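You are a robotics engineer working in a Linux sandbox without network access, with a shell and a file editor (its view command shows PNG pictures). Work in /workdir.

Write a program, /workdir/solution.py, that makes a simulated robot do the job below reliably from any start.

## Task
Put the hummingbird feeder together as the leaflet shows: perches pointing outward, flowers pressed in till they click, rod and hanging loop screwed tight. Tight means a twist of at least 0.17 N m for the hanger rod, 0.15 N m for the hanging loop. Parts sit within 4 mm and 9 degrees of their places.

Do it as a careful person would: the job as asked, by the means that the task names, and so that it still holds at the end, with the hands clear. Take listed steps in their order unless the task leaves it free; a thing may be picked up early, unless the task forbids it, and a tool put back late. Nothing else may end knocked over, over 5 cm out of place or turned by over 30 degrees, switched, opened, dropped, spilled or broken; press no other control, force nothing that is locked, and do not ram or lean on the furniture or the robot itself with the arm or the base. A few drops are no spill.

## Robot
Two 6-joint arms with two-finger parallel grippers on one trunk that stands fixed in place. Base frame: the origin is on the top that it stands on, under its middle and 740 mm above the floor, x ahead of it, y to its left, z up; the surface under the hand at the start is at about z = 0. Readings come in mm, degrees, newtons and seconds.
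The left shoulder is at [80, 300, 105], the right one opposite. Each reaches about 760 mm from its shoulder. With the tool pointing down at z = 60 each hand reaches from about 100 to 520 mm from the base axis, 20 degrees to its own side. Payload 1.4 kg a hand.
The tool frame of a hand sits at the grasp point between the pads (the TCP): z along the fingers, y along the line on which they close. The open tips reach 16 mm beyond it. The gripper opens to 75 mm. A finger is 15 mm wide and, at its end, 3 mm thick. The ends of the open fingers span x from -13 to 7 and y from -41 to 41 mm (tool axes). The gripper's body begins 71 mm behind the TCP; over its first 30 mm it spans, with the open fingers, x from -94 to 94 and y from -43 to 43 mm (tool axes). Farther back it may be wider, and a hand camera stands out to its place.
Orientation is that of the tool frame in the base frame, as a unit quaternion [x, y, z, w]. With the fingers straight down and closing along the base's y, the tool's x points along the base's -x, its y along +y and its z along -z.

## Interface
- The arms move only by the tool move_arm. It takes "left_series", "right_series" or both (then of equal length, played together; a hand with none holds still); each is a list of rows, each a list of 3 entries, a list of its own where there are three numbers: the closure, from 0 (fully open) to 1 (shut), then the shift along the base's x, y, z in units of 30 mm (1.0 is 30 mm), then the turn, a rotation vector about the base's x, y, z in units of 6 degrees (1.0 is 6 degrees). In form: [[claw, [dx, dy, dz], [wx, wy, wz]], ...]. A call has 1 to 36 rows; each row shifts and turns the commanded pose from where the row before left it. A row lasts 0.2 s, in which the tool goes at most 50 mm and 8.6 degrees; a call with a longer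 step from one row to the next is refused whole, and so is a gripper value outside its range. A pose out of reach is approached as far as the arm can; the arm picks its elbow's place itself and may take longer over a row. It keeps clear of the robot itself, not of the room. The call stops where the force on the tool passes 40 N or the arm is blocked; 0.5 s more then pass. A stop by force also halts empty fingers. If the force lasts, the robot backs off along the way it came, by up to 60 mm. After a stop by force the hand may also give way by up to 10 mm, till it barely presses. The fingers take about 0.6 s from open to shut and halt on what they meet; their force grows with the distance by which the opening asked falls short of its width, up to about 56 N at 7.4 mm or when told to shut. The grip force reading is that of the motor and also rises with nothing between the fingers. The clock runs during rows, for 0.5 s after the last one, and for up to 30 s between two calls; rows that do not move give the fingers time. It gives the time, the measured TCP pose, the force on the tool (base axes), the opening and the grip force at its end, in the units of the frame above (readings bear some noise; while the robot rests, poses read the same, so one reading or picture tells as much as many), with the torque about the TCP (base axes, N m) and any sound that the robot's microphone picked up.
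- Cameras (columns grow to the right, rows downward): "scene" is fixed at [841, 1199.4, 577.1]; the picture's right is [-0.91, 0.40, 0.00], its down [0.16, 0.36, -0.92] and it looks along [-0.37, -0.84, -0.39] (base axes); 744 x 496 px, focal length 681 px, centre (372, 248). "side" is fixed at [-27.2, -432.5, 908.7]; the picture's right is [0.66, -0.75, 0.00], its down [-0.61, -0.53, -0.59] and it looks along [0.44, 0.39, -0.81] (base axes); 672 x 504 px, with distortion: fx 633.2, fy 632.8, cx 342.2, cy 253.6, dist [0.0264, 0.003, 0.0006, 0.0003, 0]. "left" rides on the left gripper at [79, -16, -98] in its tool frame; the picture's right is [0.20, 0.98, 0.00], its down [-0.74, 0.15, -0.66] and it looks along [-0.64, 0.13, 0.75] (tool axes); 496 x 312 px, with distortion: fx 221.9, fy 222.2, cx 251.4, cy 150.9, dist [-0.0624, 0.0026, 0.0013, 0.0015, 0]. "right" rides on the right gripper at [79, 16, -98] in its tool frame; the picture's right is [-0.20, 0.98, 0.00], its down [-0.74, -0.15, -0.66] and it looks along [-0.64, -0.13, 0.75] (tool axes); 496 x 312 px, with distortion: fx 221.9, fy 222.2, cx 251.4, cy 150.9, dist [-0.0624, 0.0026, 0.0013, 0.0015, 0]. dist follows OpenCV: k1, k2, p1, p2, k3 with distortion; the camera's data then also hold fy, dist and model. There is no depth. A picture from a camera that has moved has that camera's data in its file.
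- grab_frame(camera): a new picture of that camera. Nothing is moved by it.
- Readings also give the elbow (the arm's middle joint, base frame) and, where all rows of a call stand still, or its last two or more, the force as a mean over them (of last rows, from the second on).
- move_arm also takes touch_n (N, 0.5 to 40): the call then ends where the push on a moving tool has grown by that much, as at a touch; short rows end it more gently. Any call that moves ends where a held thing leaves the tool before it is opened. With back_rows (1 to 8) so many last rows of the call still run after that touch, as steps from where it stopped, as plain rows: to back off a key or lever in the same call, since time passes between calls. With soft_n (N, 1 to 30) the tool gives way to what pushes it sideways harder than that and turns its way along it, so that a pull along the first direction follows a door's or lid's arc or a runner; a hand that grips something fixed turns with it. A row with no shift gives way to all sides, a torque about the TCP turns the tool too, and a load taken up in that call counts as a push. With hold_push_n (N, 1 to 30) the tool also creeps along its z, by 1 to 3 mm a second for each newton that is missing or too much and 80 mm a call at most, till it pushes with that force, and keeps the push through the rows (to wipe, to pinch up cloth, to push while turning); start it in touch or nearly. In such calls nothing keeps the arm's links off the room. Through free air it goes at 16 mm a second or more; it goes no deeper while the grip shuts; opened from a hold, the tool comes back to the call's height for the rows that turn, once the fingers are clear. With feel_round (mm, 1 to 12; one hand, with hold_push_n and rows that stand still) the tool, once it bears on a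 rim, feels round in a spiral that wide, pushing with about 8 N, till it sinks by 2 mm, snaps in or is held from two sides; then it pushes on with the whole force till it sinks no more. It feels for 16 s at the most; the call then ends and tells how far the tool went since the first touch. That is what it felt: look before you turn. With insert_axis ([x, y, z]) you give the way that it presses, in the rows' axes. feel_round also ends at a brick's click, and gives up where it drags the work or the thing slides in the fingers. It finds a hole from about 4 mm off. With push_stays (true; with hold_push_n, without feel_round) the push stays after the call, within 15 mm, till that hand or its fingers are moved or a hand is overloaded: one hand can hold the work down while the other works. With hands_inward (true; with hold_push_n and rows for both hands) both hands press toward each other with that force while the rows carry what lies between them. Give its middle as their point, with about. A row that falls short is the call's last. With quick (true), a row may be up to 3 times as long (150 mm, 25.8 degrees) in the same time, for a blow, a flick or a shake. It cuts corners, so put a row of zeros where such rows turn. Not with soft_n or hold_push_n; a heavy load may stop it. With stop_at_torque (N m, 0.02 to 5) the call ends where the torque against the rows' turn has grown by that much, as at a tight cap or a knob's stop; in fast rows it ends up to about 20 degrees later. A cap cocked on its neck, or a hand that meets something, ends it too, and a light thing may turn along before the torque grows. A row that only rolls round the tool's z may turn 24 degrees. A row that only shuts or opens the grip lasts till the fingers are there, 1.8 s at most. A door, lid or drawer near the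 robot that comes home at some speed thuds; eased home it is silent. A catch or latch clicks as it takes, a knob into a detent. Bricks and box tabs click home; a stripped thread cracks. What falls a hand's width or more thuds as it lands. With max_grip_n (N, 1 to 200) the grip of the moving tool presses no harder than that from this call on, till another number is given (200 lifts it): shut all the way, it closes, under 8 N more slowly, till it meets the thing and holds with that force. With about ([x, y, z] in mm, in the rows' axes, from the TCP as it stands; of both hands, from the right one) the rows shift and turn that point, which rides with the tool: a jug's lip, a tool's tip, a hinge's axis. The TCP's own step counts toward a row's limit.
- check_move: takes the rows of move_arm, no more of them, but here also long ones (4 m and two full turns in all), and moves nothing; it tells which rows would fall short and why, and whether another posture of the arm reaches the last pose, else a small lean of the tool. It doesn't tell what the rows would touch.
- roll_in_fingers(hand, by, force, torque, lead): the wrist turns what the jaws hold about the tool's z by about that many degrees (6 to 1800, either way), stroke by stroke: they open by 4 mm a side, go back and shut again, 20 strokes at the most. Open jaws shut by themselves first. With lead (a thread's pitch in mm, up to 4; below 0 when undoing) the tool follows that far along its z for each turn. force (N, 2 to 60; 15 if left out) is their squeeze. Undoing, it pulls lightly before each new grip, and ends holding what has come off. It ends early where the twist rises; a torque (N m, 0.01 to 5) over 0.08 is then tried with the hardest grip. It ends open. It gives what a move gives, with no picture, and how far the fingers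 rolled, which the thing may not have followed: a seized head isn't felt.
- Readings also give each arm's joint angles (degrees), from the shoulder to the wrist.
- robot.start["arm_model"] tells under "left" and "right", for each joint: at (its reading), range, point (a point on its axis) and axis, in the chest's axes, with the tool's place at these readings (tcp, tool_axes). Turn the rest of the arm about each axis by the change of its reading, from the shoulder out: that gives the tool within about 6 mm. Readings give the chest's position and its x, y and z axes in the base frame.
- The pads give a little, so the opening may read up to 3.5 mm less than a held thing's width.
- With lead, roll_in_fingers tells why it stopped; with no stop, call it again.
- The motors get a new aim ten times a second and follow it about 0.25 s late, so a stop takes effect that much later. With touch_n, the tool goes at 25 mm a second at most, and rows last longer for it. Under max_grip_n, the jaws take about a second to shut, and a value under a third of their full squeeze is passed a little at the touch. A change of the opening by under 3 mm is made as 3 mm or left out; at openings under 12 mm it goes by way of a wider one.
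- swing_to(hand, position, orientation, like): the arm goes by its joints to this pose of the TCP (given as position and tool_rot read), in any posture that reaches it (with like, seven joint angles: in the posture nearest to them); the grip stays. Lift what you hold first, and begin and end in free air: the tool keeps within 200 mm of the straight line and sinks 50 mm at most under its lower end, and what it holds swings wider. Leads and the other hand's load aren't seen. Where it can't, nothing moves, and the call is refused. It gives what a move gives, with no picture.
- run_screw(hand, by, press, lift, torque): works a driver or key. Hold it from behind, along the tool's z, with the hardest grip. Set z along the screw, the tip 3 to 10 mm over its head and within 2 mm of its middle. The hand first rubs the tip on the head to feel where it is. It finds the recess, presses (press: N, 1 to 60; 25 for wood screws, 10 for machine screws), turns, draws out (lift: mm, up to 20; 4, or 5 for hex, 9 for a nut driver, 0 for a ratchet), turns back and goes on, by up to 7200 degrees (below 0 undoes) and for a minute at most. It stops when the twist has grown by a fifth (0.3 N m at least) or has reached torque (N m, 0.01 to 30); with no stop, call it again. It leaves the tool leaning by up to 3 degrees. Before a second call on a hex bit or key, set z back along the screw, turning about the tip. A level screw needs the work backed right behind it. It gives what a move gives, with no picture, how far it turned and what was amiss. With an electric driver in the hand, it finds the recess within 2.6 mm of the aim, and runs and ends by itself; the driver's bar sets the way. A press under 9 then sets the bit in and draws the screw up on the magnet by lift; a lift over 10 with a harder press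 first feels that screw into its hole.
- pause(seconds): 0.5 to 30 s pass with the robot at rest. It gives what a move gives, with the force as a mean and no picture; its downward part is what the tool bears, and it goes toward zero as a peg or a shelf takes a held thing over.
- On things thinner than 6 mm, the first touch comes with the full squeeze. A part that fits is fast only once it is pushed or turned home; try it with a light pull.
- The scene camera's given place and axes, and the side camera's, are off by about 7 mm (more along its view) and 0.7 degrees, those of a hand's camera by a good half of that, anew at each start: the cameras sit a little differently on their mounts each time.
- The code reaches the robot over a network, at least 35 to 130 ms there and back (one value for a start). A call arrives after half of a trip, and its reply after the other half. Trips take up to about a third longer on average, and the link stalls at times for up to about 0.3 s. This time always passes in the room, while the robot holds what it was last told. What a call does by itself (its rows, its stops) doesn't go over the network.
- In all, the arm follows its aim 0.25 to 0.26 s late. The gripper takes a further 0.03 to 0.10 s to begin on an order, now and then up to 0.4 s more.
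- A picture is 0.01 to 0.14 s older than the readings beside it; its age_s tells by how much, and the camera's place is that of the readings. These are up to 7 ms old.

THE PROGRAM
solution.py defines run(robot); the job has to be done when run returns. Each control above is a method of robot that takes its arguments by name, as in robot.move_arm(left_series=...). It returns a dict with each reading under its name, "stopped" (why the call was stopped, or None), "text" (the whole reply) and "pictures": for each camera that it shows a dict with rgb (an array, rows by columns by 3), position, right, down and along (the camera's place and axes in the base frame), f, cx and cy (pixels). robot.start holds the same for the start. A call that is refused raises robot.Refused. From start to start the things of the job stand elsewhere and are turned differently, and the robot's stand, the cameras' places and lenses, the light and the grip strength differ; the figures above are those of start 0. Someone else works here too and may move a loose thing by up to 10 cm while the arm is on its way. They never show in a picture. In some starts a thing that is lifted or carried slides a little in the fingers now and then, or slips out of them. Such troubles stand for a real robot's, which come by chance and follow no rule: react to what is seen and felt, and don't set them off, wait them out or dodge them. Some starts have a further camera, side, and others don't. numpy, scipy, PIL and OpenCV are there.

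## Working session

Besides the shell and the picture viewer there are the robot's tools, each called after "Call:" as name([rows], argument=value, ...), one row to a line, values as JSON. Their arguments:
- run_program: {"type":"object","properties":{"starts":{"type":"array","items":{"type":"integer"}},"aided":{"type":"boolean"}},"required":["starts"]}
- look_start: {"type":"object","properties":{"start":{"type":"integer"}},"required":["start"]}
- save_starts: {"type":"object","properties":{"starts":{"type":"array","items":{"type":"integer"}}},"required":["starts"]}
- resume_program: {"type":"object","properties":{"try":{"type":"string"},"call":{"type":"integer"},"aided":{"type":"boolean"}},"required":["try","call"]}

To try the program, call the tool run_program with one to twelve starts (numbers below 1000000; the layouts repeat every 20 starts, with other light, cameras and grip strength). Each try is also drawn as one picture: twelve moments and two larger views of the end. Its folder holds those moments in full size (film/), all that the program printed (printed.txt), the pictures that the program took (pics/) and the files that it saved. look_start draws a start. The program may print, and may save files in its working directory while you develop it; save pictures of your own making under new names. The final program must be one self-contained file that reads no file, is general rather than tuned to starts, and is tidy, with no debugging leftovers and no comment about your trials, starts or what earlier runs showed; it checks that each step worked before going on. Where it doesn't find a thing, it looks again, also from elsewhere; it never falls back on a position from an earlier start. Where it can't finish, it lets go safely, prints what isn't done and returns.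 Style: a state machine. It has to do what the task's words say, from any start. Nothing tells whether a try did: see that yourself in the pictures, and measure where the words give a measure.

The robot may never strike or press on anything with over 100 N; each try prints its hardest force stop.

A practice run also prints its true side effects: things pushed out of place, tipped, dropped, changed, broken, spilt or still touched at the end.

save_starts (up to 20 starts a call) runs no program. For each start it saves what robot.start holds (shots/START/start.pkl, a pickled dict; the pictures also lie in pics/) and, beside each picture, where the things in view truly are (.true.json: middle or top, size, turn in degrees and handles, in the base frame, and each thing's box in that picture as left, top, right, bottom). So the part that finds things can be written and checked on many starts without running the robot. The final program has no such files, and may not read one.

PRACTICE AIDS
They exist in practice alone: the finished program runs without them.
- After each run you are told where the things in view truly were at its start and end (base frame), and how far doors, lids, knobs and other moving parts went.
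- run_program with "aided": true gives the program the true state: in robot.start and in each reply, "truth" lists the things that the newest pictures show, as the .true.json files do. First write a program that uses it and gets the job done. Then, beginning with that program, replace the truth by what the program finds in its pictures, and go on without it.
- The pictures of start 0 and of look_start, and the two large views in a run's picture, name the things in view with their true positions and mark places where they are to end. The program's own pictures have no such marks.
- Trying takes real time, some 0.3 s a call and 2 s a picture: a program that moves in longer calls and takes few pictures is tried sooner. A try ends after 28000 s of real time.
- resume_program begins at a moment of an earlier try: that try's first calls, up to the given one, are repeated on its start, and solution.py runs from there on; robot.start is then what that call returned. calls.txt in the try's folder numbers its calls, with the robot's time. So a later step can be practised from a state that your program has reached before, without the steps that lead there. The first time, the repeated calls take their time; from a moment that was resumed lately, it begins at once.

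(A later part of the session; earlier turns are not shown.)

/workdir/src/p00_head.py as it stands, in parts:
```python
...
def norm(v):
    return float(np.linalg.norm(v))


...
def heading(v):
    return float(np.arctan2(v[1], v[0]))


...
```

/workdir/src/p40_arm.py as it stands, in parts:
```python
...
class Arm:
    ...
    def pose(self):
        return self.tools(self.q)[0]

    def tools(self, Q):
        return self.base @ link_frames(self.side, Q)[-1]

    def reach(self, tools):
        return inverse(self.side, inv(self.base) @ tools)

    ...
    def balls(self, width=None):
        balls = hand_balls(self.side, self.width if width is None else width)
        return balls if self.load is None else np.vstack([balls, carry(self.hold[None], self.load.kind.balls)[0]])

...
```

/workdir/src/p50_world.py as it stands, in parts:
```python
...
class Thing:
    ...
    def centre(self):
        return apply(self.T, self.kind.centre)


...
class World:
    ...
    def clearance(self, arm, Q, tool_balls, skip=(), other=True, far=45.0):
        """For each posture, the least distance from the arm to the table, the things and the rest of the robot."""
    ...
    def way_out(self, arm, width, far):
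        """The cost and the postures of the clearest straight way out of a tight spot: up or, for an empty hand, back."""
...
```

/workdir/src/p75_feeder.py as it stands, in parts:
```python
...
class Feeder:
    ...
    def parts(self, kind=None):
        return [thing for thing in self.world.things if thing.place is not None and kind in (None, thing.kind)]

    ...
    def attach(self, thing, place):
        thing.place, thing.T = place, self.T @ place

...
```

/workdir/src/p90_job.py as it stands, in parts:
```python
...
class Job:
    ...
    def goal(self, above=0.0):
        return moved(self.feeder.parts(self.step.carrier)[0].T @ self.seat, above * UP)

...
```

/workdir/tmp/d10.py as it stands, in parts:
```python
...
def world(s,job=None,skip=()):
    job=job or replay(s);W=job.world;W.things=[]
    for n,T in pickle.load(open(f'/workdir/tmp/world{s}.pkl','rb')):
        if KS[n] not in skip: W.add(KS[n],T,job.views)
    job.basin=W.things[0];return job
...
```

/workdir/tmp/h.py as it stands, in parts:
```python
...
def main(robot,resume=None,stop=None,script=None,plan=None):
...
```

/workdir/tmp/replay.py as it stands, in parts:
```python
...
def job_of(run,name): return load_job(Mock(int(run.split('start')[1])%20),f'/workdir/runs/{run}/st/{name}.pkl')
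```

View /workdir/runs/074_start355/film.png

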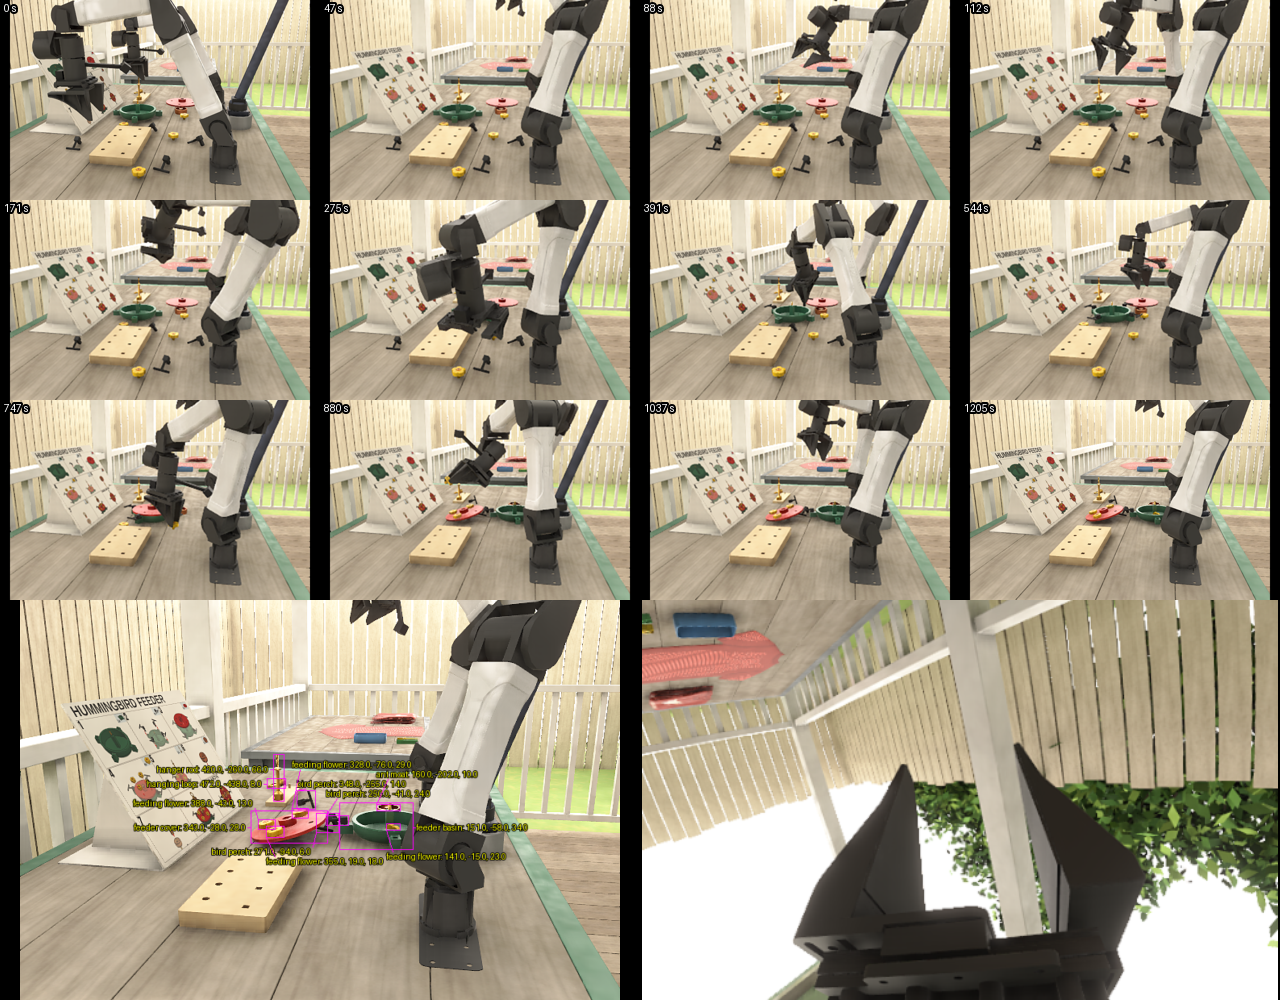

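```bash
cd /workdir && ls runs/074_start355 | head -20; ls runs/074_start355/st | grep -E "^3[3-6]"; sed -n 355,370p runs/074_start355/calls.txt | cut -c1-900; cat tmp/h.py
```

```text
calls.txt
film
film.png
log.txt
m0.png
m1.png
m2.png
pics
printed.txt
solution.py
st
tiles.pkl
vrec.pkl
336_check_part.pkl
337_approach.pkl
337_choose_part.pkl
340_grasp.pkl
347_line_up.pkl
349_enter.pkl
357_push_home.pkl
364_recover.pkl
368_approach.pkl
368_choose_part.pkl
355 764.2 s move_arm
356 764.3 s grab_frame
357 766.2 s move_arm
358 767.6 s move_arm
359 769.3 s move_arm
360 771.0 s move_arm
361 772.9 s move_arm
362 774.5 s move_arm
363 776.3 s move_arm
364 777.8 s move_arm
365 779.4 s move_arm
366 782.6 s move_arm
367 783.4 s swing_to
368 785.0 s move_arm
369 786.8 s move_arm
370 791.4 s move_arm
# dev harness around Job: logging, state pickles, overlay pictures
from xlib import *
import dev,io,traceback,resource
T0=time.time()
STATES='begin decide find_basin calibrate_arms take_stock search stand_back find_feeder_again choose_site choose_part approach grasp lay_down line_up enter push_home press_flower check_part take_thread screw tighten inspect recover'.split()
def statics():
    D={}
    for n,v in vars(dev).items():
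        if isinstance(v,Kind): D['K'+n]=v
    for nm,G in (('F',FIRM_GRIPS),('L',LOOSE_GRIPS)):
        for k,L in G.items():
            for i,g in enumerate(L): D[f'G{nm}{k.name}{i}']=g
    return D
def save_job(job,name):
    D={id(v):k for k,v in statics().items()};D[id(job.robot)]='robot'
    class P(pickle.Pickler):
        def persistent_id(s,o): return D.get(id(o))
    d={k:v for k,v in job.__dict__.items() if not callable(v) or k=='robot'}
    if len(d['views'])>3: d['views']=[]
    R=[a.reply for a in job.arms]
    for a in job.arms: a.reply={k:v for k,v in a.reply.items() if k!='pictures'}
    for v in d['views']: v._maps={}
    with open(name,'wb') as f: P(f).dump(d)
def load_job(robot,name):
    D=statics();D['robot']=robot
    class U(pickle.Unpickler):
        def persistent_load(s,k): return D[k]
    job=Job(robot);job.__dict__.update(U(open(name,'rb')).load())
    job.world.__dict__.setdefault('failed',[])
    for a in job.arms: a.__dict__.setdefault('shunned',[]);a.__dict__.setdefault('adrift',False);a.__dict__.setdefault('clicks',len(job.feeder.parts(FLOWER))*(a.side>0))
    job.feeder.__dict__.setdefault('unclicked',0)
    return job
class Rob(Counted):
    clock=0
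    def __getattr__(s,k):
        def f(**a):
            s.n+=1;s.last=getattr(s.r,k)(**a)
            s.clock=s.last.get('clock',s.clock)
            if s.last.get('truth'): s.truth=s.last['truth']
            if s.last.get('heard'): log('  heard',s.last['heard'])
            if s.last.get('stopped'): log('  STOP',s.last['stopped'][:100],*[(s.last[h+'_wrist_force'],s.last[h+'_ft_torque'],s.last[h+'_joint angles']) for h in('left','right') if h+'_series' in a])
            if [k for k in s.last if 'out of reach' in k]: log('  SHORT',*[(s.last[h+'_position'],s.last[h+'_joint angles']) for h in('left','right') if h+'_series' in a])
            return s.last
        return f
LOGF=None
def log(*a):
    print(*a,file=LOGF,flush=True)
FITS={};CUR=['',0];VREC=[]
def hook(job,robot):
    _fit=dev.fit
    def fit(views,mesh,T,*a,**k):
        f=_fit(views,mesh,T,*a,**k)
        if CUR[0] not in('find_basin','calibrate_arms','take_stock') and views:
            for v in views[:3]:
                if hasattr(v,'n'): FITS.setdefault(v.n,[v,CUR[0],{}])[2][len(mesh.V)]=(mesh,f.T,f.score)
            c=(mesh.V.min(0)+mesh.V.max(0))/2
            log('    fit',names.get(id(mesh),'asm'),'v%s'%[getattr(v,'n',0) for v in views],'s %.2f seen %d'%(f.score,f.seen),'d',(difference(f.T,T,c)*[1,1,1,57.3,57.3,57.3]).round(1))
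        return f
    names={id(k.mesh):k.name for k in KN.values()};dev.fit=fit
    _look=World.look
    def look(s,arm):
        v=_look(s,arm);v.n=robot.n;VREC.append(dict(n=v.n,state=CUR[0],side=arm.side,bent=v.bent,opening=v.opening,mate=v.mate,T=v.T,white=v.white));return v
    World.look=look
    def wrap_(cls,name,after):
        g=getattr(cls,name)
        def w(s,*a,**k):
            r=g(s,*a,**k);after(s,r,*a,**k);return r
        setattr(cls,name,w)
    def hgt(arm):
        return ' h %.1f'%job.height(arm) if CUR[0] in('enter','push_home') and arm.load and arm.load.place is None else ''
    wrap_(Arm,'grip',lambda s,r,w,q=200:log('   grip',round(w),'->',s.width,'g',s.reply[s.name+'_grasp_force']))
    wrap_(Arm,'hover',lambda s,r,T,tip,*a:log('   hover miss',s.miss(tip,apply(T,tip))[:2].round(1),'n',robot.n,hgt(s)))
    wrap_(Arm,'nod',lambda s,r,tip,h:log('   nod to %.1f at %.1f'%(h,apply(s.pose,tip)[2]),'F',s.felt[:3].round(1),hgt(s)))
    wrap_(Arm,'press',lambda s,r,f,*a:log('   press',f,'F',s.felt[:3].round(1),hgt(s)))
    wrap_(Arm,'stir',lambda s,r,*a:log('   stir',a,'F',s.felt[:3].round(1),hgt(s)))
    wrap_(Arm,'line',lambda s,r,T,*a,**k:log('   line err',(s.pose-T)[:3,3].round(1),'F',s.felt[:3].round(1),hgt(s)))
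    wrap_(Job,'swing',lambda s,r,to,*a,**k:log('   swing to %.0f at %.0f'%(to/DEG,s.stroke.now()/DEG),'F',s.stroke.arm.felt[:3].round(1),'Mz %.2f'%s.stroke.arm.felt[5],'z %.1f'%s.stroke.arm.pose[2,3],'off',(apply(s.stroke.arm.pose@inv(s.stroke.tool),np.zeros(3))-s.hub())[:2].round(1),s.stroke.arm.name[0],'lean %d'%(np.arccos(-s.stroke.tool[2,2])/DEG)))
    wrap_(Job,'measure',lambda s,r,arm,d:log('   rel',(inv(s.goal())@arm.pose@arm.hold)[:3,3].round(1),(rotvec((inv(s.goal())@arm.pose@arm.hold)[:3,:3])/DEG).round(1),'miss',arm.miss(arm.hold[:3,3],s.goal(s.step.touch)[:3,3])[:2].round(1)))
    _cc=Job.cross_check
    def cc(s,arm,own):
        b=s.feeder.T.copy();_cc(s,arm,own);log('   cross',(s.feeder.T-b)[:3,3].round(1),'sights',*[unit(apply(arm.pose,arm.hold[:3,3])-(a.pose@a.mount)[:3,3]).round(1) for a in (arm,s.world.other(arm))])
    Job.cross_check=cc
    def state(name):
        g=getattr(Job,name)
        def w(s):
            if name=='decide': return g(s)
            CUR[0]=name;t=time.process_time();tiles()
            log('%s call %d t %.0f'%(name,robot.n,robot.clock))
            if name not in('begin','find_basin','calibrate_arms','take_stock'): save_job(s,f'st/{robot.n}_{name}.pkl')
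            try: r=g(s)
            except (Trouble,robot.Refused) as e: log('  TROUBLE',e);raise
            m=s.move
            if name in('choose_part','choose_site') and m.arm: log('  plan',m.thing.kind.name,m.thing.centre.round(),m.thing.T[2,:3],m.arm.name,'mount' if m.mounts else 'lay','w',m.grip.width,'cost %.1f'%m.cost,'tilts %d %d'%tuple(np.arccos(-(T@m.tool)[2,2])/DEG for T in (m.thing.T,m.goal)),'to',m.goal[:3,3].round())
            if name=='take_stock': log('  stock',[(k.name,len(s.world.all(k))) for k,n in WANTED+[(TRAY,1),(BOARD,1),(LEAFLET,1)] if len(s.world.all(k))!=n],'leads',s.leads)
            if name=='tighten' and 'truth' in robot.__dict__: robot.grab_frame(camera='scene')
            if name in('check_part','tighten','lay_down') or name=='screw':
                th=m.thing;c=apply(th.T,TC[th.kind.name]);L=[t for t in getattr(robot,'truth',[]) if KN.get(t['name']) is th.kind] if 'truth' in robot.__dict__ else []
                if L: t_=min(L,key=lambda t:norm(c-t['centre']));log('  truth',t_['centre'],t_['yaw'],t_['tilt'],'mine',c.round(1),yaws(robot) if name in('screw','tighten') else '')
            if time.process_time()-t>3: log('  cpu %.0f'%(time.process_time()-t))
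            if STOP and STOP(s,name): return None
            return r
        w.__name__=name;setattr(Job,name,w)
    for n in STATES:
        if hasattr(Job,n): state(n)
def yaws(robot):
    Y={k:[t['yaw'] for t in robot.truth if k in t['name']] for k in('rod','loop','basin')}
    if not(Y['rod'] and Y['basin']): return ''
    return 'rod-basin %.0f loop-rod %.0f basin %.0f'%((Y['rod'][0]-Y['basin'][0])%360,(Y['loop'][0]-Y['rod'][0])%360 if Y['loop'] else -1,Y['basin'][0])
STOP=None
TILES={}
def tiles():
    for n,(v,st_,D) in sorted(FITS.items()):
        L=sorted(D.values(),key=lambda d:len(d[0].V));small=L[0]
        TILES[n]=label(overlay(v,[(m,T) for m,T,_ in L],half=None if len(L)==1 else 95,size=240,centre=None if len(L)==1 else v.project(apply(small[1],small[0].V.mean(0)))[0]),'%d %s '%(n,st_[:6])+' '.join('%.2f'%d[2] for d in L))
    FITS.clear()
def pictures():
    tiles();P=[TILES[n] for n in sorted(TILES)]
    for k in range(0,len(P),40): mont(P[k:k+40],'m%d.png'%(k//40),8)
    pickle.dump(TILES,open('tiles.pkl','wb'))
def main(robot,resume=None,stop=None,script=None,plan=None):
    global LOGF,STOP
    LOGF=open('log.txt','w');STOP=stop;os.makedirs('st',exist_ok=True);robot=Rob(robot)
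    if resume:
        f=glob.glob(f'/workdir/runs/{resume[0]}_start*/st/{resume[1]}_{resume[2]}.pkl') if '_' not in resume[0] else [f'/workdir/runs/{resume[0]}/st/{resume[1]}_{resume[2]}.pkl']
        job=load_job(robot,f[0]);robot.n=resume[1];Job.begin=lambda s:getattr(s,resume[2])
    else: job=Job(robot)
    hook(job,robot)
    import drops;drops.install(robot,plan)
    try: script(job,robot) if script else job.run()
    except Exception: log(traceback.format_exc());print(traceback.format_exc()[-700:])
    finally:
        log('end call %d t %.0f cpu %.0f wall %.0f mem %.0f'%(robot.n,robot.clock,time.process_time(),time.time()-T0,resource.getrusage(resource.RUSAGE_SELF).ru_maxrss/1024));pickle.dump(VREC,open('vrec.pkl','wb'));pictures()
```

```bash
cd /workdir && cat src/p50_world.py; cat tmp/replay.py tmp/full.py tmp/crop.py
```

```text
# ---------------------------------------------------------------- things and the room they take
def block(x0, x1, y0, y1, z0, z1, T=np.eye(4)):
    low, high = np.array([x0, y0, z0], float), np.array([x1, y1, z1], float)
    return inv(T @ shift(*(low + high) / 2)), (high - low) / 2, 0.0, np.inf


def drum(r, z0, z1, T=np.eye(4), wall=np.inf):
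    return block(-r, r, -r, r, z0, z1, T)[:2] + (r, wall)


def distance_to(solids, points):
    """Signed distance from points to the nearest of some blocks and drums."""
    nearest = np.full(len(points), np.inf)
    for frame, half, rounding, wall in solids:
        x, y, z = (np.abs(apply(frame, points)) - half + (rounding, rounding, 0)).T
        flat = np.hypot(np.maximum(x, 0), np.maximum(y, 0)) + np.minimum(np.maximum(x, y), 0) - rounding
        flat = np.maximum(flat, -flat - wall)
        nearest = np.minimum(nearest, np.hypot(np.maximum(flat, 0), np.maximum(z, 0)) + np.minimum(np.maximum(flat, z), 0))
    return nearest


class Kind:
    """A sort of thing: its mesh for the cameras and its solids for keeping clear of it."""

    def __init__(self, name, mesh, solids, repeat=0, rests=(), handy=1, steady=20):
        self.name, self.mesh, self.solids, self.material = name, mesh, solids, mesh.material[0]
        self.repeat = repeat   # degrees about its axis after which it looks the same; 0 if it is round
        self.rests = [unit(up) for up in rests]   # what points up in the ways it lies by itself; the handiest first
        self.handy = handy     # from how many of those it can be mounted
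        self.steady = steady   # degrees by which it may be tipped out of those and still fall back
        self.centre = (mesh.V.min(0) + mesh.V.max(0)) / 2
        self.size = np.linalg.norm(mesh.V - self.centre, axis=1).max()
        ends = mesh.V[mesh.edges()[0]]
        points = np.vstack([ends[:, 0] + t * (ends[:, 1] - ends[:, 0]) for t in (0, 0.25, 0.5, 0.75)])
        points = points[np.unique(np.round(points / (self.size / 3.5)), axis=0, return_index=True)[1]]
        self.balls = np.c_[points, np.full(len(points), 2.0)]

    def ups(self, rests):
        """Some rests with their look-alikes."""
        return np.array([rz(turn * DEG) @ up for up in rests for turn in range(0, 360 if up[2] < 0.999 else 1, self.repeat or 60)])


QUARTERS = [pose(rz(k * np.pi / 2)) for k in range(4)]
BASIN = Kind("basin", make_basin(), [drum(71.1, 0, RIM_Z, wall=8), drum(64, 0, 7.8), block(-7, 7, -7, 7, 0, 51.6), drum(3, 0, 67.3)]
             + [block(64, 94.7, -9, 9, 8, SOCKET_Z, T) for T in QUARTERS], 90, [UP])
COVER = Kind("cover", make_cover(), [drum(74.5, 0, 5.7), drum(16.8, 0, 19.4)], 90, [UP, -UP])
FLOWER = Kind("flower", make_flower(), [drum(4, 0, 12), drum(15.5, 11.9, 20.5)], 72, [UP, -UP, (0.67, 0, 0.74)], steady=6)
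PERCH = Kind("perch", make_perch(), [block(-4, 4, -4, 4, 0, 17), block(-6.6, 6.6, -6.6, 6.6, 17.3, 30.5), block(0, 32, -2.9, 2.9, 23, 28.8),
                                     block(29.1, 34.9, -21, 21, 23, 28.8)], 360, [(-0.61, 0, 0.79), (0.36, 0.93, 0), (0.36, -0.93, 0), (0.09, 0, -1)])
MOAT = Kind("moat", make_moat(), [drum(24.7, 0, 19.6)], 0, [UP, -UP])
ROD = Kind("rod", make_rod(), [drum(12.1, 0, 17), drum(3.8, 0, 72), drum(8.9, 71.6, 74.7), drum(2.8, 0, 106.2)], 0, [UP, (1, 0, -0.05)], steady=10)
LOOP = Kind("loop", make_loop(), [drum(9.9, 0, 17), drum(16.2, -2.6, 2.6, pose(rx(np.pi / 2), (0, 0, 32.4)), 5.1)], 180, [UP, (0.1, 0.97, -0.2)], 2)
TRAY = Kind("tray", box(-58, 58, -115, 115, 0, 22, WOOD), [block(-58, 58, -115, 115, 0, 22)])
BOARD = Kind("board", box(-25, 25, -85, 85, 0, 12, WOOD), [block(-25, 25, -85, 85, 0, 12)] + [drum(2.5, 0, 21, shift(y=y)) for y in (-60, 60)])
LEAFLET = Kind("leaflet", loft([rect(0, 5, -210, 210, 0), rect(186, 191, -210, 210, 265)], PAPER),
               [block(-4, 150, -214, 214, 0, 335, pose(ry(35 * DEG)))])

# Room that the arms keep out of until the things that may stand in it have been found.
UNSEEN_PARTS = Kind("low parts", box(0, 900, -800, 800, 0, 45, NOTHING), [block(0, 900, -800, 800, 0, 45)])
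UNSEEN_ROD = Kind("rod", box(260, 900, -800, 800, 0, 130, NOTHING), [block(260, 900, -800, 800, 0, 130)])
UNSEEN_LEAFLET = Kind("leaflet", box(485, 900, -800, 800, 0, 280, NOTHING), [block(0, 300, -800, 800, 0, 340, pose(ry(35 * DEG), (485, 0, 0)))])


class Thing:
    """Something on the table. Once it is mounted, place is its pose in the basin's frame; tight tells that it is screwed fast there."""

    def __init__(self, kind, T):
        self.kind, self.T, self.place, self.tight = kind, T, None, False

    @property
    def centre(self):
        return apply(self.T, self.kind.centre)


TRUNK = [drum(62, 0, 70), drum(44, 0, 900)]
FEET = [solid for T in (shift(60, 300), shift(60, -300)) for solid in (drum(62, 0, 150, T), block(-38, 38, -102, 102, 0, 22, T))]
STAND = TRUNK + FEET


class World:
    def __init__(self, arms):
        self.arms, self.things = arms, []
        self.failed = []   # tool poses at which a part was taken in vain

    def all(self, kind):
        return [thing for thing in self.things if thing.kind is kind]

    def add(self, kind, T, views):
        self.things.append(Thing(kind, T))
        for view in views:
            view.explain(kind.mesh.at(T))
        return self.things[-1]

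    def meshes_near(self, spot, radius, but=()):
        """The things that may hide something near a spot, as one mesh."""
        meshes = [thing.kind.mesh.at(thing.T) for thing in self.things if thing not in but and thing.kind.material != NOTHING
                  and distance_to(thing.kind.solids, apply(inv(thing.T), [(*spot[:2], 10)]))[0] < radius]
        return union(meshes) if meshes else None

    def drop(self, kind):
        self.things = [thing for thing in self.things if thing.kind is not kind]

    def explain(self, views, bearers=()):
        """Marks in some views what the things found so far account for; other parts may lie on those of some kinds."""
        for view, thing in itertools.product(views, self.things):
            if thing.kind.material != NOTHING:
                view.explain(thing.kind.mesh.at(thing.T), thing.kind in bearers)

    def room(self, points, but=()):
        """The distance from points to the nearest thing or part of the robot's stand."""
        flat = points.reshape(-1, 3)
        distances = [distance_to(thing.kind.solids, apply(inv(thing.T), flat)) for thing in self.things if thing not in but]
        return np.min(distances + [distance_to(STAND, flat)], 0).reshape(points.shape[:-1])

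    def other(self, arm):
        return next(a for a in self.arms if a is not arm)

    def look(self, arm):
        """A view through an arm's camera."""
        view = arm.picture()
        view.mate, view.white = self.other(arm).bent, arm.white
        return self.frame(view)

    def frame(self, view):
        """Works out where a view was taken from and what of the robot is in its way."""
        arm, mate = view.arm, self.other(view.arm)
        view.T = arm.tools(view.bent + arm.offsets)[0] @ arm.mount
        view.blockers = gripper_mesh(view.opening).at(inv(arm.mount))
        own = arm.body(view.bent + arm.offsets, np.zeros((0, 4)))[0, :sum(map(len, LINK_BALLS[:2]))]
        view.hide(np.vstack([own, mate.body(view.mate + mate.offsets, hand_balls(mate.side, WIDEST))[0]]))
        return view

    def clearance(self, arm, Q, tool_balls, skip=(), other=True, far=45.0):
        """For each posture, the least distance from the arm to the table, the things and the rest of the robot."""
        balls = arm.body(Q, tool_balls)
        centres, radii = balls[..., :3], balls[..., 3] + 0.4 * np.clip(balls[..., 3] - 4, 0, 10)
        room = np.minimum(centres[..., 2] - radii, far)
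        carried = [a.load for a in self.arms]
        for thing in self.things:
            if thing not in skip and thing not in carried:
                close = ((centres - thing.centre) ** 2).sum(-1) < (thing.kind.size + radii + far) ** 2
                room[close] = np.minimum(room[close], distance_to(thing.kind.solids, apply(inv(thing.T), centres[close])) - radii[close])
        upper, links = len(LINK_BALLS[0]), sum(map(len, LINK_BALLS[:2]))
        close = centres[..., 0] < 125 + radii + far
        room[close] = np.minimum(room[close], distance_to(TRUNK, centres[close]) - radii[close])
        close[:, :links] = False
        room[close] = np.minimum(room[close], distance_to(FEET, centres[close]) - radii[close] - 4 * (radii[close] > 8))
        big = links + np.flatnonzero(radii[0, links:] > 8)
        room = np.minimum(room.min(1), ball_gaps(balls[:, big], balls[:, :upper]))
        if other:
            mate = self.other(arm)
            theirs = mate.body(mate.q, mate.balls())
            room = np.minimum(room, ball_gaps(coarse(balls), coarse(theirs)) - 15)
        return room

    def way(self, arm, goal, tool_balls):
        """Corner postures of a way to a goal posture, as high and wide of things as is handy."""
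        if np.isnan(goal).any():
            raise Trouble(f"the {arm.name} arm does not reach that far")
        start = arm.q
        ends = self.clearance(arm, np.array([start, goal]), tool_balls)
        least = min(arm.room(start), arm.room(goal), 0) - 1.5

        def strain(a, b, wish):
            """The cost of a leg; infinite if it comes too near anything."""
            Q = np.linspace(a, b, int(np.abs((b - a) * LEVERS).sum() / 16) + 2)
            away = np.abs((Q[:, None] - [start, goal]) * LEVERS).sum(-1)
            need = np.minimum((np.minimum(ends, wish) - 1.5 + 0.005 * (wish - 5) * away).min(1), wish)
            room = self.clearance(arm, Q, tool_balls)
            return np.inf if (room < need).any() or arm.room(Q).min() < least else 16 * (1 + 5 * (1 - room / 45)).sum()

        def cost(corners, wish):
            total = 60 * len(corners)
            for a, b in zip([start] + corners, corners):
                total += strain(a, b, wish) if total < np.inf else 0
            return total

        def lifted(q, share):
            return q + share * (RAISED - q) * (0, 1, 1, 0.5, 0, 0)

        def astray(q):
            return np.clip(lifted(q, random.uniform()) + random.normal(0, 0.3, 6) * random.uniform(), LOWEST + 0.1, HIGHEST - 0.1)

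        plain = [[goal], [lifted((start + goal) / 2, 0.4), goal]] + [[lifted(start, s), lifted(goal, s), goal] for s in (0.2, 0.45, 1)]
        random = np.random.default_rng(0)
        for wish in (16, 10, 5):
            for batch in range(5):
                ways = [[astray(start), astray(goal), goal] for _ in range(10)] if batch else plain
                costs = [cost(corners, wish) for corners in ways]
                if min(costs) < np.inf:
                    return ways[int(np.argmin(costs))]
        arm.shunned.append(goal)
        raise Trouble(f"no free way for the {arm.name} arm")

    def way_out(self, arm, width, far):
        """The cost and the postures of the clearest straight way out of a tight spot: up or, for an empty hand, back."""
        T, ways = arm.pose, []
        for back in (0,) if arm.load else (0, 0.5, 1):
            direction = unit((1 - back) * UP - back * T[:3, 2])
            path = arm.reach(np.array([moved(T, step * direction) for step in np.linspace(0, far, 11)]))
            path = np.vstack([arm.q, path[1:][np.minimum.accumulate(arm.room(path[1:])) > -2]])
            room = self.clearance(arm, path, arm.balls(width), other=False, far=12)
            ways.append((np.exp(-room / 1.5).sum() + 0.3 * back + 0.5 * (11 - len(path)), path))
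        return min(ways, key=lambda way: way[0])

    def go(self, arm, goal):
        """Takes an arm to a tool pose or a posture through free air."""
        arm.travel(self.way(arm, goal if goal.ndim == 1 else arm.reach(goal), arm.balls()))

    def park(self, arm):
        q = RAISED + (arm.side * 40 * DEG, 0, 0, 0, 0, 0)
        if np.abs(arm.q - q).max() > 8 * DEG:
            self.go(arm, q)


RAISED = np.array([0, -22, 62, 75, 0, 0]) * DEG
LEVERS = np.array([450, 450, 400, 260, 180, 130.0])


def coarse(balls):
    """Fewer balls for the same body: the small ones are thinned out and swollen."""
    small = np.flatnonzero(balls[0, :, 3] <= 8)
    return np.concatenate([np.delete(balls, small, 1), balls[:, small[::5]] + (0, 0, 0, 5)], 1)


def ball_gaps(A, B):
    """The least gap between two sets of balls, for each of a stack of postures."""
    squares = (A[..., :3] ** 2).sum(-1)[..., None] + (B[..., :3] ** 2).sum(-1)[:, None] - 2 * A[..., :3] @ B[..., :3].transpose(0, 2, 1)
    return (np.sqrt(np.maximum(squares, 0)) - A[..., 3:] - B[:, None, :, 3]).min((1, 2))


# offline: rebuild logged views
from h import *
from PIL import Image
def view_of(run,n,job):
    rec=[r for r in pickle.load(open(f'/workdir/runs/{run}/vrec.pkl','rb')) if r['n']==n][0]
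    arm=[a for a in job.arms if a.side==rec['side']][0];mate=job.world.other(arm)
    P=sorted([x for x in glob.glob(f'/workdir/runs/{run}/pics/*.png') if int(os.path.basename(x).split('_')[0])>0],key=lambda x:int(os.path.basename(x).split('_')[0]))
    G=[int(l.split()[0]) for l in open(f'/workdir/runs/{run}/calls.txt') if 'grab_frame' in l][-len(P):];f=P[G.index(n)];assert arm.name in f
    pic=json.load(open(f[:-4]+'.json'));pic['rgb']=np.array(Image.open(f).convert('RGB'))
    v=View(pic);v.arm,v.bent,v.opening,v.mate,v.white=arm,rec['bent'],rec['opening'],rec['mate'],rec['white']
    for a,b in ((arm,rec['bent']),(mate,rec['mate'])):
        for _ in range(3): a.read=a.read+b-a.bent
    arm.width=rec['opening'];v.n=n
    return job.world.frame(v)
def views_in(run,a,b): return [r['n'] for r in pickle.load(open(f'/workdir/runs/{run}/vrec.pkl','rb')) if a<=r['n']<=b]
def job_of(run,name): return load_job(Mock(int(run.split('start')[1])%20),f'/workdir/runs/{run}/st/{name}.pkl')
# full.py RUN:state_pickle:n ... -> whole pictures with the world's outlines
from replay import *
L=[]
for a in sys.argv[1:]:
    run,st_,n=a.split(':');job=job_of(run,st_);W=job.world;v=view_of(run,int(n),job)
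    items=[(t.kind.mesh,t.T) for t in W.things if t.kind.material!=NOTHING and t not in [x.load for x in job.arms] and len(Outline(v,t.kind.mesh,t.T,None,100).pixel)]
    L.append(label(overlay(v,items,half=248,size=620,centre=np.array([248,156.]),gam=1)[115:505].copy(),a))
while len(L)>1 and len(L)%2: L.append(0*L[0])
cv2.imwrite('/workdir/tmp/o.png',np.vstack([np.hstack(L[i:i+2]) for i in range(0,len(L),2)]))
# crop.py RUN:n ... -> tmp/o.png, the middle of hand pictures, enlarged
import sys,glob,os,cv2,numpy as np
L=[]
for a in sys.argv[1:]:
    run,n=a.split(':');n=int(n)
    P=sorted([x for x in glob.glob(f'/workdir/runs/{run}/pics/*.png') if int(os.path.basename(x).split('_')[0])>0],key=lambda x:int(os.path.basename(x).split('_')[0]))
    G=[int(l.split()[0]) for l in open(f'/workdir/runs/{run}/calls.txt') if 'grab_frame' in l][-len(P):]
    im=cv2.imread(P[G.index(n)])[70:230,170:330];im=cv2.resize(im,(360,360),interpolation=cv2.INTER_CUBIC);cv2.putText(im,a,(4,14),0,.5,(0,0,255),1);L.append(im)
c=min(len(L),4)
while len(L)%c: L.append(0*L[0])
cv2.imwrite('/workdir/tmp/o.png',np.vstack([np.hstack(L[i:i+c]) for i in range(0,len(L),c)]))
```

```bash
cd /workdir/tmp && cat > q355.py <<'E'
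from replay import *
run='074_start355'
job=job_of(run,'357_push_home');arm=job.move.arm
print('basin',job.feeder.T[:3,3].round(1),heading(job.feeder.T[:3,0])/DEG)
print('tool',arm.pose.round(2));print('hold',arm.hold.round(2));print('goal',job.goal().round(2))
print('q',(arm.q/DEG).round(1),'read',(arm.read/DEG).round(1))
for t in job.feeder.parts(): print(t.kind.name,t.centre.round(1))
T=job.goal()@inv(arm.hold)
arm.read=arm.read+arm.reach(T)-arm.q
job.feeder.attach(arm.load,inv(job.feeder.T)@job.goal());arm.load=None
for op in (54,46,38):
    c,p=job.world.way_out(arm,op,28.6)
    print(op,round(c,2),job.world.clearance(arm,p,arm.balls(op),other=False,far=12).round(1),(arm.tools(p)[-1]-arm.tools(p)[0])[:3,3].round(1))
j2=job_of(run,'364_recover');a2=[a for a in j2.arms if a.side==arm.side][0]
print('after',a2.pose.round(2),(a2.q/DEG).round(1))
print({k:v for k,v in a2.reply.items() if k not in('truth','pictures')})
E
python q355.py; python full.py 074_start355:357_push_home:356 074_start355:349_enter:349 074_start355:368_approach:371 074_start355:337_approach:337
```

```text
basin [309.6 -24.1   0.6] -24.198473431603755
tool [[ -0.93   0.35   0.08 324.88]
 [  0.35   0.94  -0.04  22.87]
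 [ -0.09  -0.    -1.    62.11]
 [  0.     0.     0.     1.  ]]
hold [[-0.86  0.5  -0.11  0.57]
 [ 0.51  0.86 -0.01  0.51]
 [ 0.09 -0.07 -0.99 28.62]
 [ 0.    0.    0.    1.  ]]
goal [[  0.99  -0.17   0.01 327.13]
 [  0.17   0.99   0.    22.89]
 [ -0.01  -0.     1.    29.78]
 [  0.     0.     0.     1.  ]]
q [-45.3  29.9  80.8  65.2   1.2 -24.8] read [-45.3  29.   80.8  63.4   2.4 -24.8]
basin [309.8 -24.1  34.2]
cover [309.8 -24.1  44.4]
flower [293.2 -71.3  40.5]
flower [263.5  -7.2  40.6]
perch [350.8  67.4  24.4]
perch [ 268.6 -115.6   25.2]
perch [401.2 -65.2  24.3]
perch [218.2  17.   25.4]
54 0.76 [ 2.   2.4  2.8  3.8  4.6  6.4  8.7 11.2 12.  12.  12. ] [ 0.   0.  28.6]
46 0.21 [ 2.8  5.6  6.8  7.5  8.3  9.4 11.2 12.  12.  12.  12. ] [ 0.   0.  28.6]
38 0.47 [ 2.8  3.2  3.2  4.1  6.1  8.5 11.  12.  12.  12.  12. ] [ 0.   0.  28.6]
after [[ -0.93   0.36   0.06 322.89]
 [  0.36   0.93  -0.03  24.92]
 [ -0.07  -0.    -1.    55.2 ]
 [  0.     0.     0.     1.  ]] [-45.1  30.7  81.3  65.1   0.5 -24.2]
{'stopped': 'stopped in row 5 (left hand): the force on the tool passed its limit at 458 N (the readings are from after the stop); the commanded pose is now the measured one', 'text': "clock: 777.8\nleft_position: [321.6, 17.4, 59.0]\nleft_tool_rot: [0.181, 0.982, -0.015, 0.049]\nleft_wrist_force: [0.5, -0.3, -1.3]\nleft_ft_torque: [0.02, -0.01, -0.01]\nleft_grip_width: 45.8\nleft_grasp_force: 0.0\nleft_joint angles: [45.3, 29.8, 0.0, 81.1, 63.5, 91.7, 24.2]\nleft_elbow: [166.1, 193.0, 334.1]\nright_position: [242.6, -441.6, 444.6]\nright_tool_rot: [0.271, 0.784, -0.174, 0.53]\nright_wrist_force: [0.4, -0.7, -0.3]\nright_ft_torque: [-0.03, 0.02, 0.01]\nright_grip_width: 54.0\nright_grasp_force: 0.1\nright_joint angles: [-39.1, -22.9, 0.0, 62.0, 73.1, 88.3, 0.3]\nright_elbow: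 [-3.9, -248.0, 348.1]\nleft joints allow a turn about the tool's z of: [150.0, -90.0]\nchest position: [0.1, 0.1, 105.0]\nchest axes: [[1.0, 0.0, 0.0], [0.0, 1.0, 0.0], [0.0, 0.0, 1.0]]\nstops so far: 1, the hardest at 458 N\nstopped in row 5 (left hand): the force on the tool passed its limit at 458 N (the readings are from after the stop); the commanded pose is now the measured one", 'clock': 777.8, 'left_position': [321.6, 17.4, 59.0], 'left_tool_rot': [0.181, 0.982, -0.015, 0.049], 'left_wrist_force': [0.5, -0.3, -1.3], 'left_ft_torque': [0.02, -0.01, -0.01], 'left_grip_width': 45.8, 'left_grasp_force': 0.0, 'left_joint angles': [45.3, 29.8, 0.0, 81.1, 63.5, 91.7, 24.2], 'left_elbow': [166.1, 193.0, 334.1], 'right_position': [242.6, -441.6, 444.6], 'right_tool_rot': [0.271, 0.784, -0.174, 0.53], 'right_wrist_force': [0.4, -0.7, -0.3], 'right_ft_torque': [-0.03, 0.02, 0.01], 'right_grip_width': 54.0, 'right_grasp_force': 0.1, 'right_joint angles': [-39.1, -22.9, 0.0, 62.0, 73.1, 88.3, 0.3], 'right_elbow': [-3.9, -248.0, 348.1], "left joints allow a turn about the tool's z of": [150.0, -90.0], 'chest position': [0.1, 0.1, 105.0], 'chest axes': [[1.0, 0.0, 0.0], [0.0, 1.0, 0.0], [0.0, 0.0, 1.0]], 'stops so far': '1, the hardest at 458 N', 'stopped in row 5 (left hand)': 'the force on the tool passed its limit at 458 N (the readings are from after the stop); the commanded pose is now the measured one'}
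```

View /workdir/tmp/o.png

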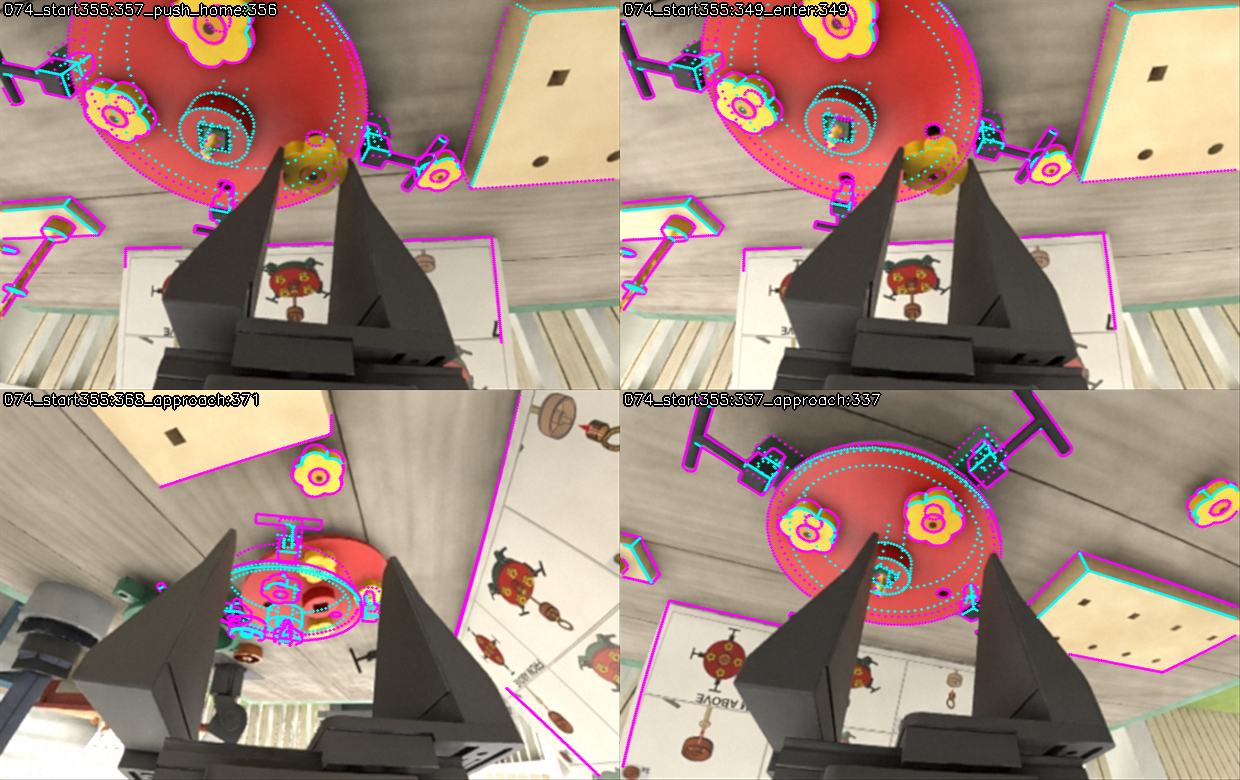

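```bash
cd /workdir && cat > solution.py <<'E'
import sys;sys.path.insert(0,'/workdir/tmp')
import h
def run(robot): h.main(robot,resume=('074_start355',357,'push_home'),stop=lambda job,name:name in('recover','check_part'))
E
cat src/p30_body.py | sed -n 60,130p
```

```text
    return 20 + 264 * np.sin(b) + FOREARM * np.sin(b + c - FOREARM_BEND) + 74 * np.sin(b + c + d)


def jacobian(side, q):
    """Shift (mm) and turn of the tool for a radian of each joint."""
    T = link_frames(side, q + 1e-5 * np.vstack([np.zeros(6), np.eye(6)]))[-1]
    turn = T[1:, :3, :3] @ T[0, :3, :3].T
    return np.c_[T[1:, :3, 3] - T[0, :3, 3], turn[:, 2, 1], turn[:, 0, 2], turn[:, 1, 0]].T / 1e-5


def weight_torques(side, q):
    """About what the arm's own weight does to each joint, in N m."""
    _, fore, wrist, _, tool = link_frames(side, q + 1e-4 * np.vstack([np.zeros(6), np.eye(6)]))
    height = 0.9 * (tool @ (-35, 0, -100, 1))[:, 2] + 1.2 * wrist[:, 2, 3] + 1.5 * fore[:, 2, 3]
    return (height[0] - height[1:]) * 98.1


def finger_mesh(width):
    return union([loft([rect(back, front, *sorted((s * (width / 2 + inner), s * (width / 2 + outer))), z)
                        for z, back, front, inner, outer in FINGER_SLICES], FINGER) for s in (1, -1)])


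def jaw_base_mesh(width):
    return box(-90, 7.5, -width / 2 - 25, width / 2 + 25, -62, -46, FINGER) + box(-90, 10, -50, 50, -85, -58, FINGER)


def gripper_mesh(width):
    return finger_mesh(width) + jaw_base_mesh(width)


def string_of_balls(start, end, radius, count):
    return np.c_[np.linspace(start, end, count), np.full(count, float(radius))]


def finger_balls():
    """Balls (x, y, z, radius) that fill the finger on the +y side of shut jaws."""
    balls = []
    for z in (13.5, 10, 6, 1.5, -4, -10, -17, -25, -34, -44, -54):
        back, front, inner, outer = (np.interp(z, FINGER_SLICES[:, 0], FINGER_SLICES[:, k]) for k in range(1, 5))
        r, y = (outer - inner) / 2, (outer + inner) / 2
        balls.append(string_of_balls((back + r, y, z), (front - r, y, z), r, int((front - back) / (2.5 + 1.3 * r)) + 1))
    return np.vstack(balls)


FINGER_BALLS = finger_balls()
LINK_BALLS = [string_of_balls((0, 0, 30), (0, 0, 264), 45, 5),
              np.vstack([string_of_balls((-60, 0, 30), (-60, 0, 190), 38, 4), [[-60, 0, 245, 45]]]),
              np.array([[-50, 0, 74, 42], [0, 0, 45, 36]], float),
              np.array([[0, 0, 0, 38], [0, 0, 40, 36]], float)]


def hand_balls(side, width):
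    """Balls that fill the fingers, the gripper's body and its camera, in the tool's frame."""
    finger = FINGER_BALLS + (0, width / 2, 0, 0)
    rail = [(x, y, -72, 14) for x in (-78, -55, -32, -5) for y in (-34, -12, 12, 34)]
    rest = [(-44, 0, -98, 36), (-75, 0, -95, 20), (5, -6 * side, -110, 8), (25, -9 * side, -110, 8),
            (45, -12 * side, -110, 8), (62, -14 * side, -110, 8), (88, -18 * side, -108, 21)]
    return np.vstack([finger, finger * (1, -1, 1, 1), rail, rest])


def carry(frames, balls):
    """Balls in each of a stack of frames."""
    centres = balls[:, :3] @ frames[:, :3, :3].transpose(0, 2, 1) + frames[:, None, :3, 3]
    return np.concatenate([centres, np.broadcast_to(balls[:, 3:], centres.shape[:2] + (1,))], -1)


def stated_mount(side):
    return stated_pose({"right": (0.202 * side, 0.979, 0), "down": (-0.739, 0.153 * side, -0.657),
                        "along": (-0.643, 0.132 * side, 0.754), "position": (78.7, -16.2 * side, -98.8)})
```

Call:
resume_program(try="074_start355", call=357, aided=true)

```text
start 355: the program ran to its end; ended at 785 s after 9 calls; force stops 0; side effects: none; picture: runs/075_start355/film.png
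truly, at the start (base frame, mm): feeder basin middle [369.0, -38.0, 34.0], turned -84.0 degrees; feeder cover middle [220.0, -280.0, 10.0], turned -99.0 degrees; bird perch middle [475.0, 265.0, 6.0], turned 86.0 degrees; bird perch middle [289.0, 104.0, 6.0], turned -6.0 degrees; bird perch middle [129.0, 188.0, 6.0], turned -42.0 degrees; bird perch middle [203.0, 347.0, 6.0], turned 71.0 degrees; ant moat middle [209.0, -116.0, 10.0], turned -155.0 degrees; feeding flower middle [255.0, 404.0, 11.0], turned 63.0 degrees; feeding flower middle [204.0, 169.0, 11.0], turned 7.0 degrees; feeding flower middle [189.0, -36.0, 11.0], turned -101.0 degrees; feeding flower middle [383.0, 101.0, 11.0], turned 88.0 degrees; hanger rod middle [420.0, -260.0, 66.0], turned -90.0 degrees; hanging loop middle [472.0, -438.0, 8.0], turned 128.0 degrees; leaflet middle [590.0, -29.0, 133.0], turned -91.0 degrees
truly, at the end (base frame, mm): feeder basin middle [310.0, -25.0, 34.0], turned -114.0 degrees; feeder cover middle [310.0, -25.0, 44.0], turned -19.0 degrees; bird perch middle [270.0, -117.0, 24.0], turned -114.0 degrees; bird perch middle [351.0, 67.0, 24.0], turned 66.0 degrees; bird perch middle [219.0, 16.0, 24.0], turned 156.0 degrees; bird perch middle [402.0, -65.0, 24.0], turned -24.0 degrees; ant moat middle [209.0, -116.0, 10.0], turned -155.0 degrees; feeding flower middle [263.0, -8.0, 40.0], turned 38.0 degrees; feeding flower middle [327.0, 22.0, 40.0], turned 11.0 degrees; feeding flower middle [294.0, -72.0, 40.0], turned -92.0 degrees; feeding flower middle [383.0, 101.0, 11.0], turned 88.0 degrees; hanger rod middle [420.0, -260.0, 66.0], turned -90.0 degrees; hanging loop middle [472.0, -438.0, 8.0], turned 128.0 degrees
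flower 3 is on
not done: flower, rod, moat, loop
```

```bash
cd /workdir/tmp && cat ../runs/075_start355/log.txt | cut -c1-200; cat > q_yaw.py <<'E'
import pickle,glob,os,sys,re
from h import *
out={}
for r in sorted(glob.glob('/workdir/runs/0[4-7]*_start*')):
    F=sorted(glob.glob(r+'/st/*.pkl'),key=lambda f:int(os.path.basename(f).split('_')[0]))
    F=[f for f in F if any(k in f for k in('check_part','choose_part','push_home','tighten','take_thread','enter'))]
    S=[]
    for f in F:
        class U(pickle.Unpickler):
            def persistent_load(s,k): return k
        try: d=U(open(f,'rb')).load()
        except Exception as e: continue
        R=[a.__dict__.get('reply',{}) for a in d['arms']]
        R=max(R,key=lambda x:x.get('clock',0));T=R.get('truth') or []
        b=[t for t in T if 'basin' in t['name']];c=[t for t in T if 'cover' in t['name']]
        if b and c and norm(np.array(b[0]['centre'][:2])-c[0]['centre'][:2])<8 and c[0]['centre'][2]<47:
            S.append((int(os.path.basename(f).split('_')[0]),round((c[0]['yaw']-b[0]['yaw']+45)%90-45)))
    if S:
        seq=[];[seq.append(s) for s in S if not seq or seq[-1][1]!=s[1]]
        print(os.path.basename(r),' '.join('%d:%d'%s for s in seq),flush=True)
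E
timeout 550 python q_yaw.py
```

```text
begin call 357 t 0
push_home call 357 t 0
   line err [ 0.2 -0.2  0.5] F [ 0.1 -0.2  1.2]  h 0.5
   press 3 F [ 1.1 -0.8  2.2]  h 0.9
   press 9 F [-0.5  0.6  5.5]  h 0.0
  heard snap
   press 16 F [-2.1  1.6 12.7]  h -0.3
   press 5 F [-2.2  1.8  3.3] 
   grip 46 -> 45.8 g 0.1
check_part call 364 t 780
    fit asm v[365] s 0.81 seen 1777 d [ 0.4 -0.4 -0.   0.3 -0.3  0.4]
    fit asm v[365] s 0.82 seen 1195 d [-0.1  0.1  0.1 -0.1  0.   0.1]
  truth [327.0, 22.0, 40.0] 11.0 0 mine [327.1  22.7  40.6] 
end call 366 t 785 cpu 2 wall 743 mem 247
040_start6 896:1
041_start6 1000:1
042_start0 331:0 482:-1 491:0
042_start1 279:0 298:1 358:0 382:-1
042_start2 414:0 513:-1 638:0
044_start0 336:0
044_start1 263:0 288:-1 324:0 390:-1 511:0
044_start4 282:0 317:1 344:0 373:1
044_start5 313:-1 330:0 379:-1 404:0 411:-2 516:0 692:1 873:0
048_start12 285:0 308:-1 333:1 370:0
048_start13 306:1 453:0
048_start14 329:-1 348:0 491:-1 509:0 512:-1 526:0
048_start17 253:0 293:1 300:-1 335:-2 581:-3
048_start2 280:-1 307:0 410:-1 570:0 579:-1 646:0 693:-1
048_start8 340:-1 358:0 416:-1 702:0
049_start10 230:1 296:2 317:1 586:0
049_start3 279:-1 296:0
049_start4 311:0 349:-1 369:-2
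049_start5 318:0 338:2 370:1 408:0 415:1 440:0 826:1
049_start7 273:0 375:-1 418:0 577:-1 716:0
049_start9 270:-1 401:-2 725:1
052_start21 330:0 406:-3 428:-4
052_start40 324:-2 363:-1 380:-3 431:-2
052_start42 346:-1 379:0 408:-1 481:0
052_start63 293:1 321:0 354:1 706:0
052_start64 277:3 427:4 467:3 692:4 809:3
053_start21 351:0 426:-1 861:0
053_start36 244:0 345:1 382:0
053_start42 289:0 337:-1 367:0 718:1
053_start63 294:0 344:1 384:0 409:-1 698:0
053_start77 272:0 320:1 725:2 835:1
053_start98 299:0 337:1 371:0 389:1
055_start101 358:0 384:-1 456:0 481:-2 489:-1 894:0
055_start102 265:0 458:-1 931:0
055_start103 404:0 430:-1 489:0
055_start104 309:0 361:-1 368:0 406:-1 457:0 484:-1 673:0
055_start105 340:0
056_start103 407:0 492:1 534:0
056_start104 299:0 355:-1 495:0 712:-1
056_start106 374:0 405:1 439:0 480:-1 501:-2
056_start107 301:1 393:-2 431:-3
056_start108 310:1 342:0 361:1 395:0 689:-1
057_start20 304:1 331:0 349:-1 384:0 566:-1
057_start23 300:0 362:-1 395:0
057_start58 265:1
058_start125 292:0 365:-1 400:0 421:-1 455:0 569:-1 729:0
058_start43 290:0 346:2 364:3 682:0
058_start47 262:0 302:1 326:0 557:-1 678:0
058_start60 312:0 492:-2 809:-1
058_start78 238:1 320:2
058_start85 260:0 289:-1 305:0
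059_start201 279:0 309:-1 366:0 390:-1
059_start208 279:0 305:1
059_start209 284:0 328:1 399:2 424:1 709:0
059_start210 235:1 284:0 355:1 623:0 846:1
059_start211 371:0 508:1 628:2 664:1 862:0
059_start213 279:0 354:-1 655:0 827:-1
059_start214 266:0 312:-1 341:1 368:-1 538:0 641:-1
060_start222 257:-1 373:-2 561:-1
060_start224 267:0 335:-1 791:0
060_start226 294:0 312:1 319:0 369:1 376:0 414:1
060_start231 322:0 891:1
060_start232 249:0 303:1 595:-1 705:0
060_start235 242:0
068_start222 562:-1
069_start321 277:1 308:-1 332:0 339:-1 369:-2 375:2
069_start323 366:1 393:0 419:1 447:0
069_start325 283:0 348:-1 730:0 742:-1
069_start328 359:0 388:1 404:2 411:1 458:0
069_start329 250:0 271:-1 278:0 296:1 668:0
069_start338 307:0 380:-1 482:0
072_start341 328:0 361:-2 468:-4 547:-1 762:0
072_start342 252:-1 272:0
072_start344 334:1 363:0 399:2 440:1 446:4 492:2
072_start345 308:-1 369:0 402:-1 732:0
072_start346 275:-1 367:0 393:-1 400:2
072_start349 278:-1 399:-3 701:0
073_start347 311:0 372:-1 397:-2 621:-1 699:-2
073_start348 284:0 344:1 350:0 448:-1 683:0 787:-1 828:0
073_start350 248:0 310:1 345:0 388:-1 767:-2
073_start351 282:1 346:2 375:1 411:2
073_start352 322:0 388:3 438:1
073_start365 253:-1 271:0 478:-1 797:0
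074_start353 326:-1 351:2 377:3 384:2 652:3 773:2
074_start354 283:-1 302:0 378:-1 396:-2 403:1 549:0
074_start355 266:-1 293:3 329:2 336:4 357:5
074_start356 320:-1 563:-2 571:-1 854:0
074_start357 267:0 298:-1 336:0 355:-1 410:0 595:1 722:0
074_start358 256:-1 285:0 442:1 635:2 722:1
075_start355 357:5
```

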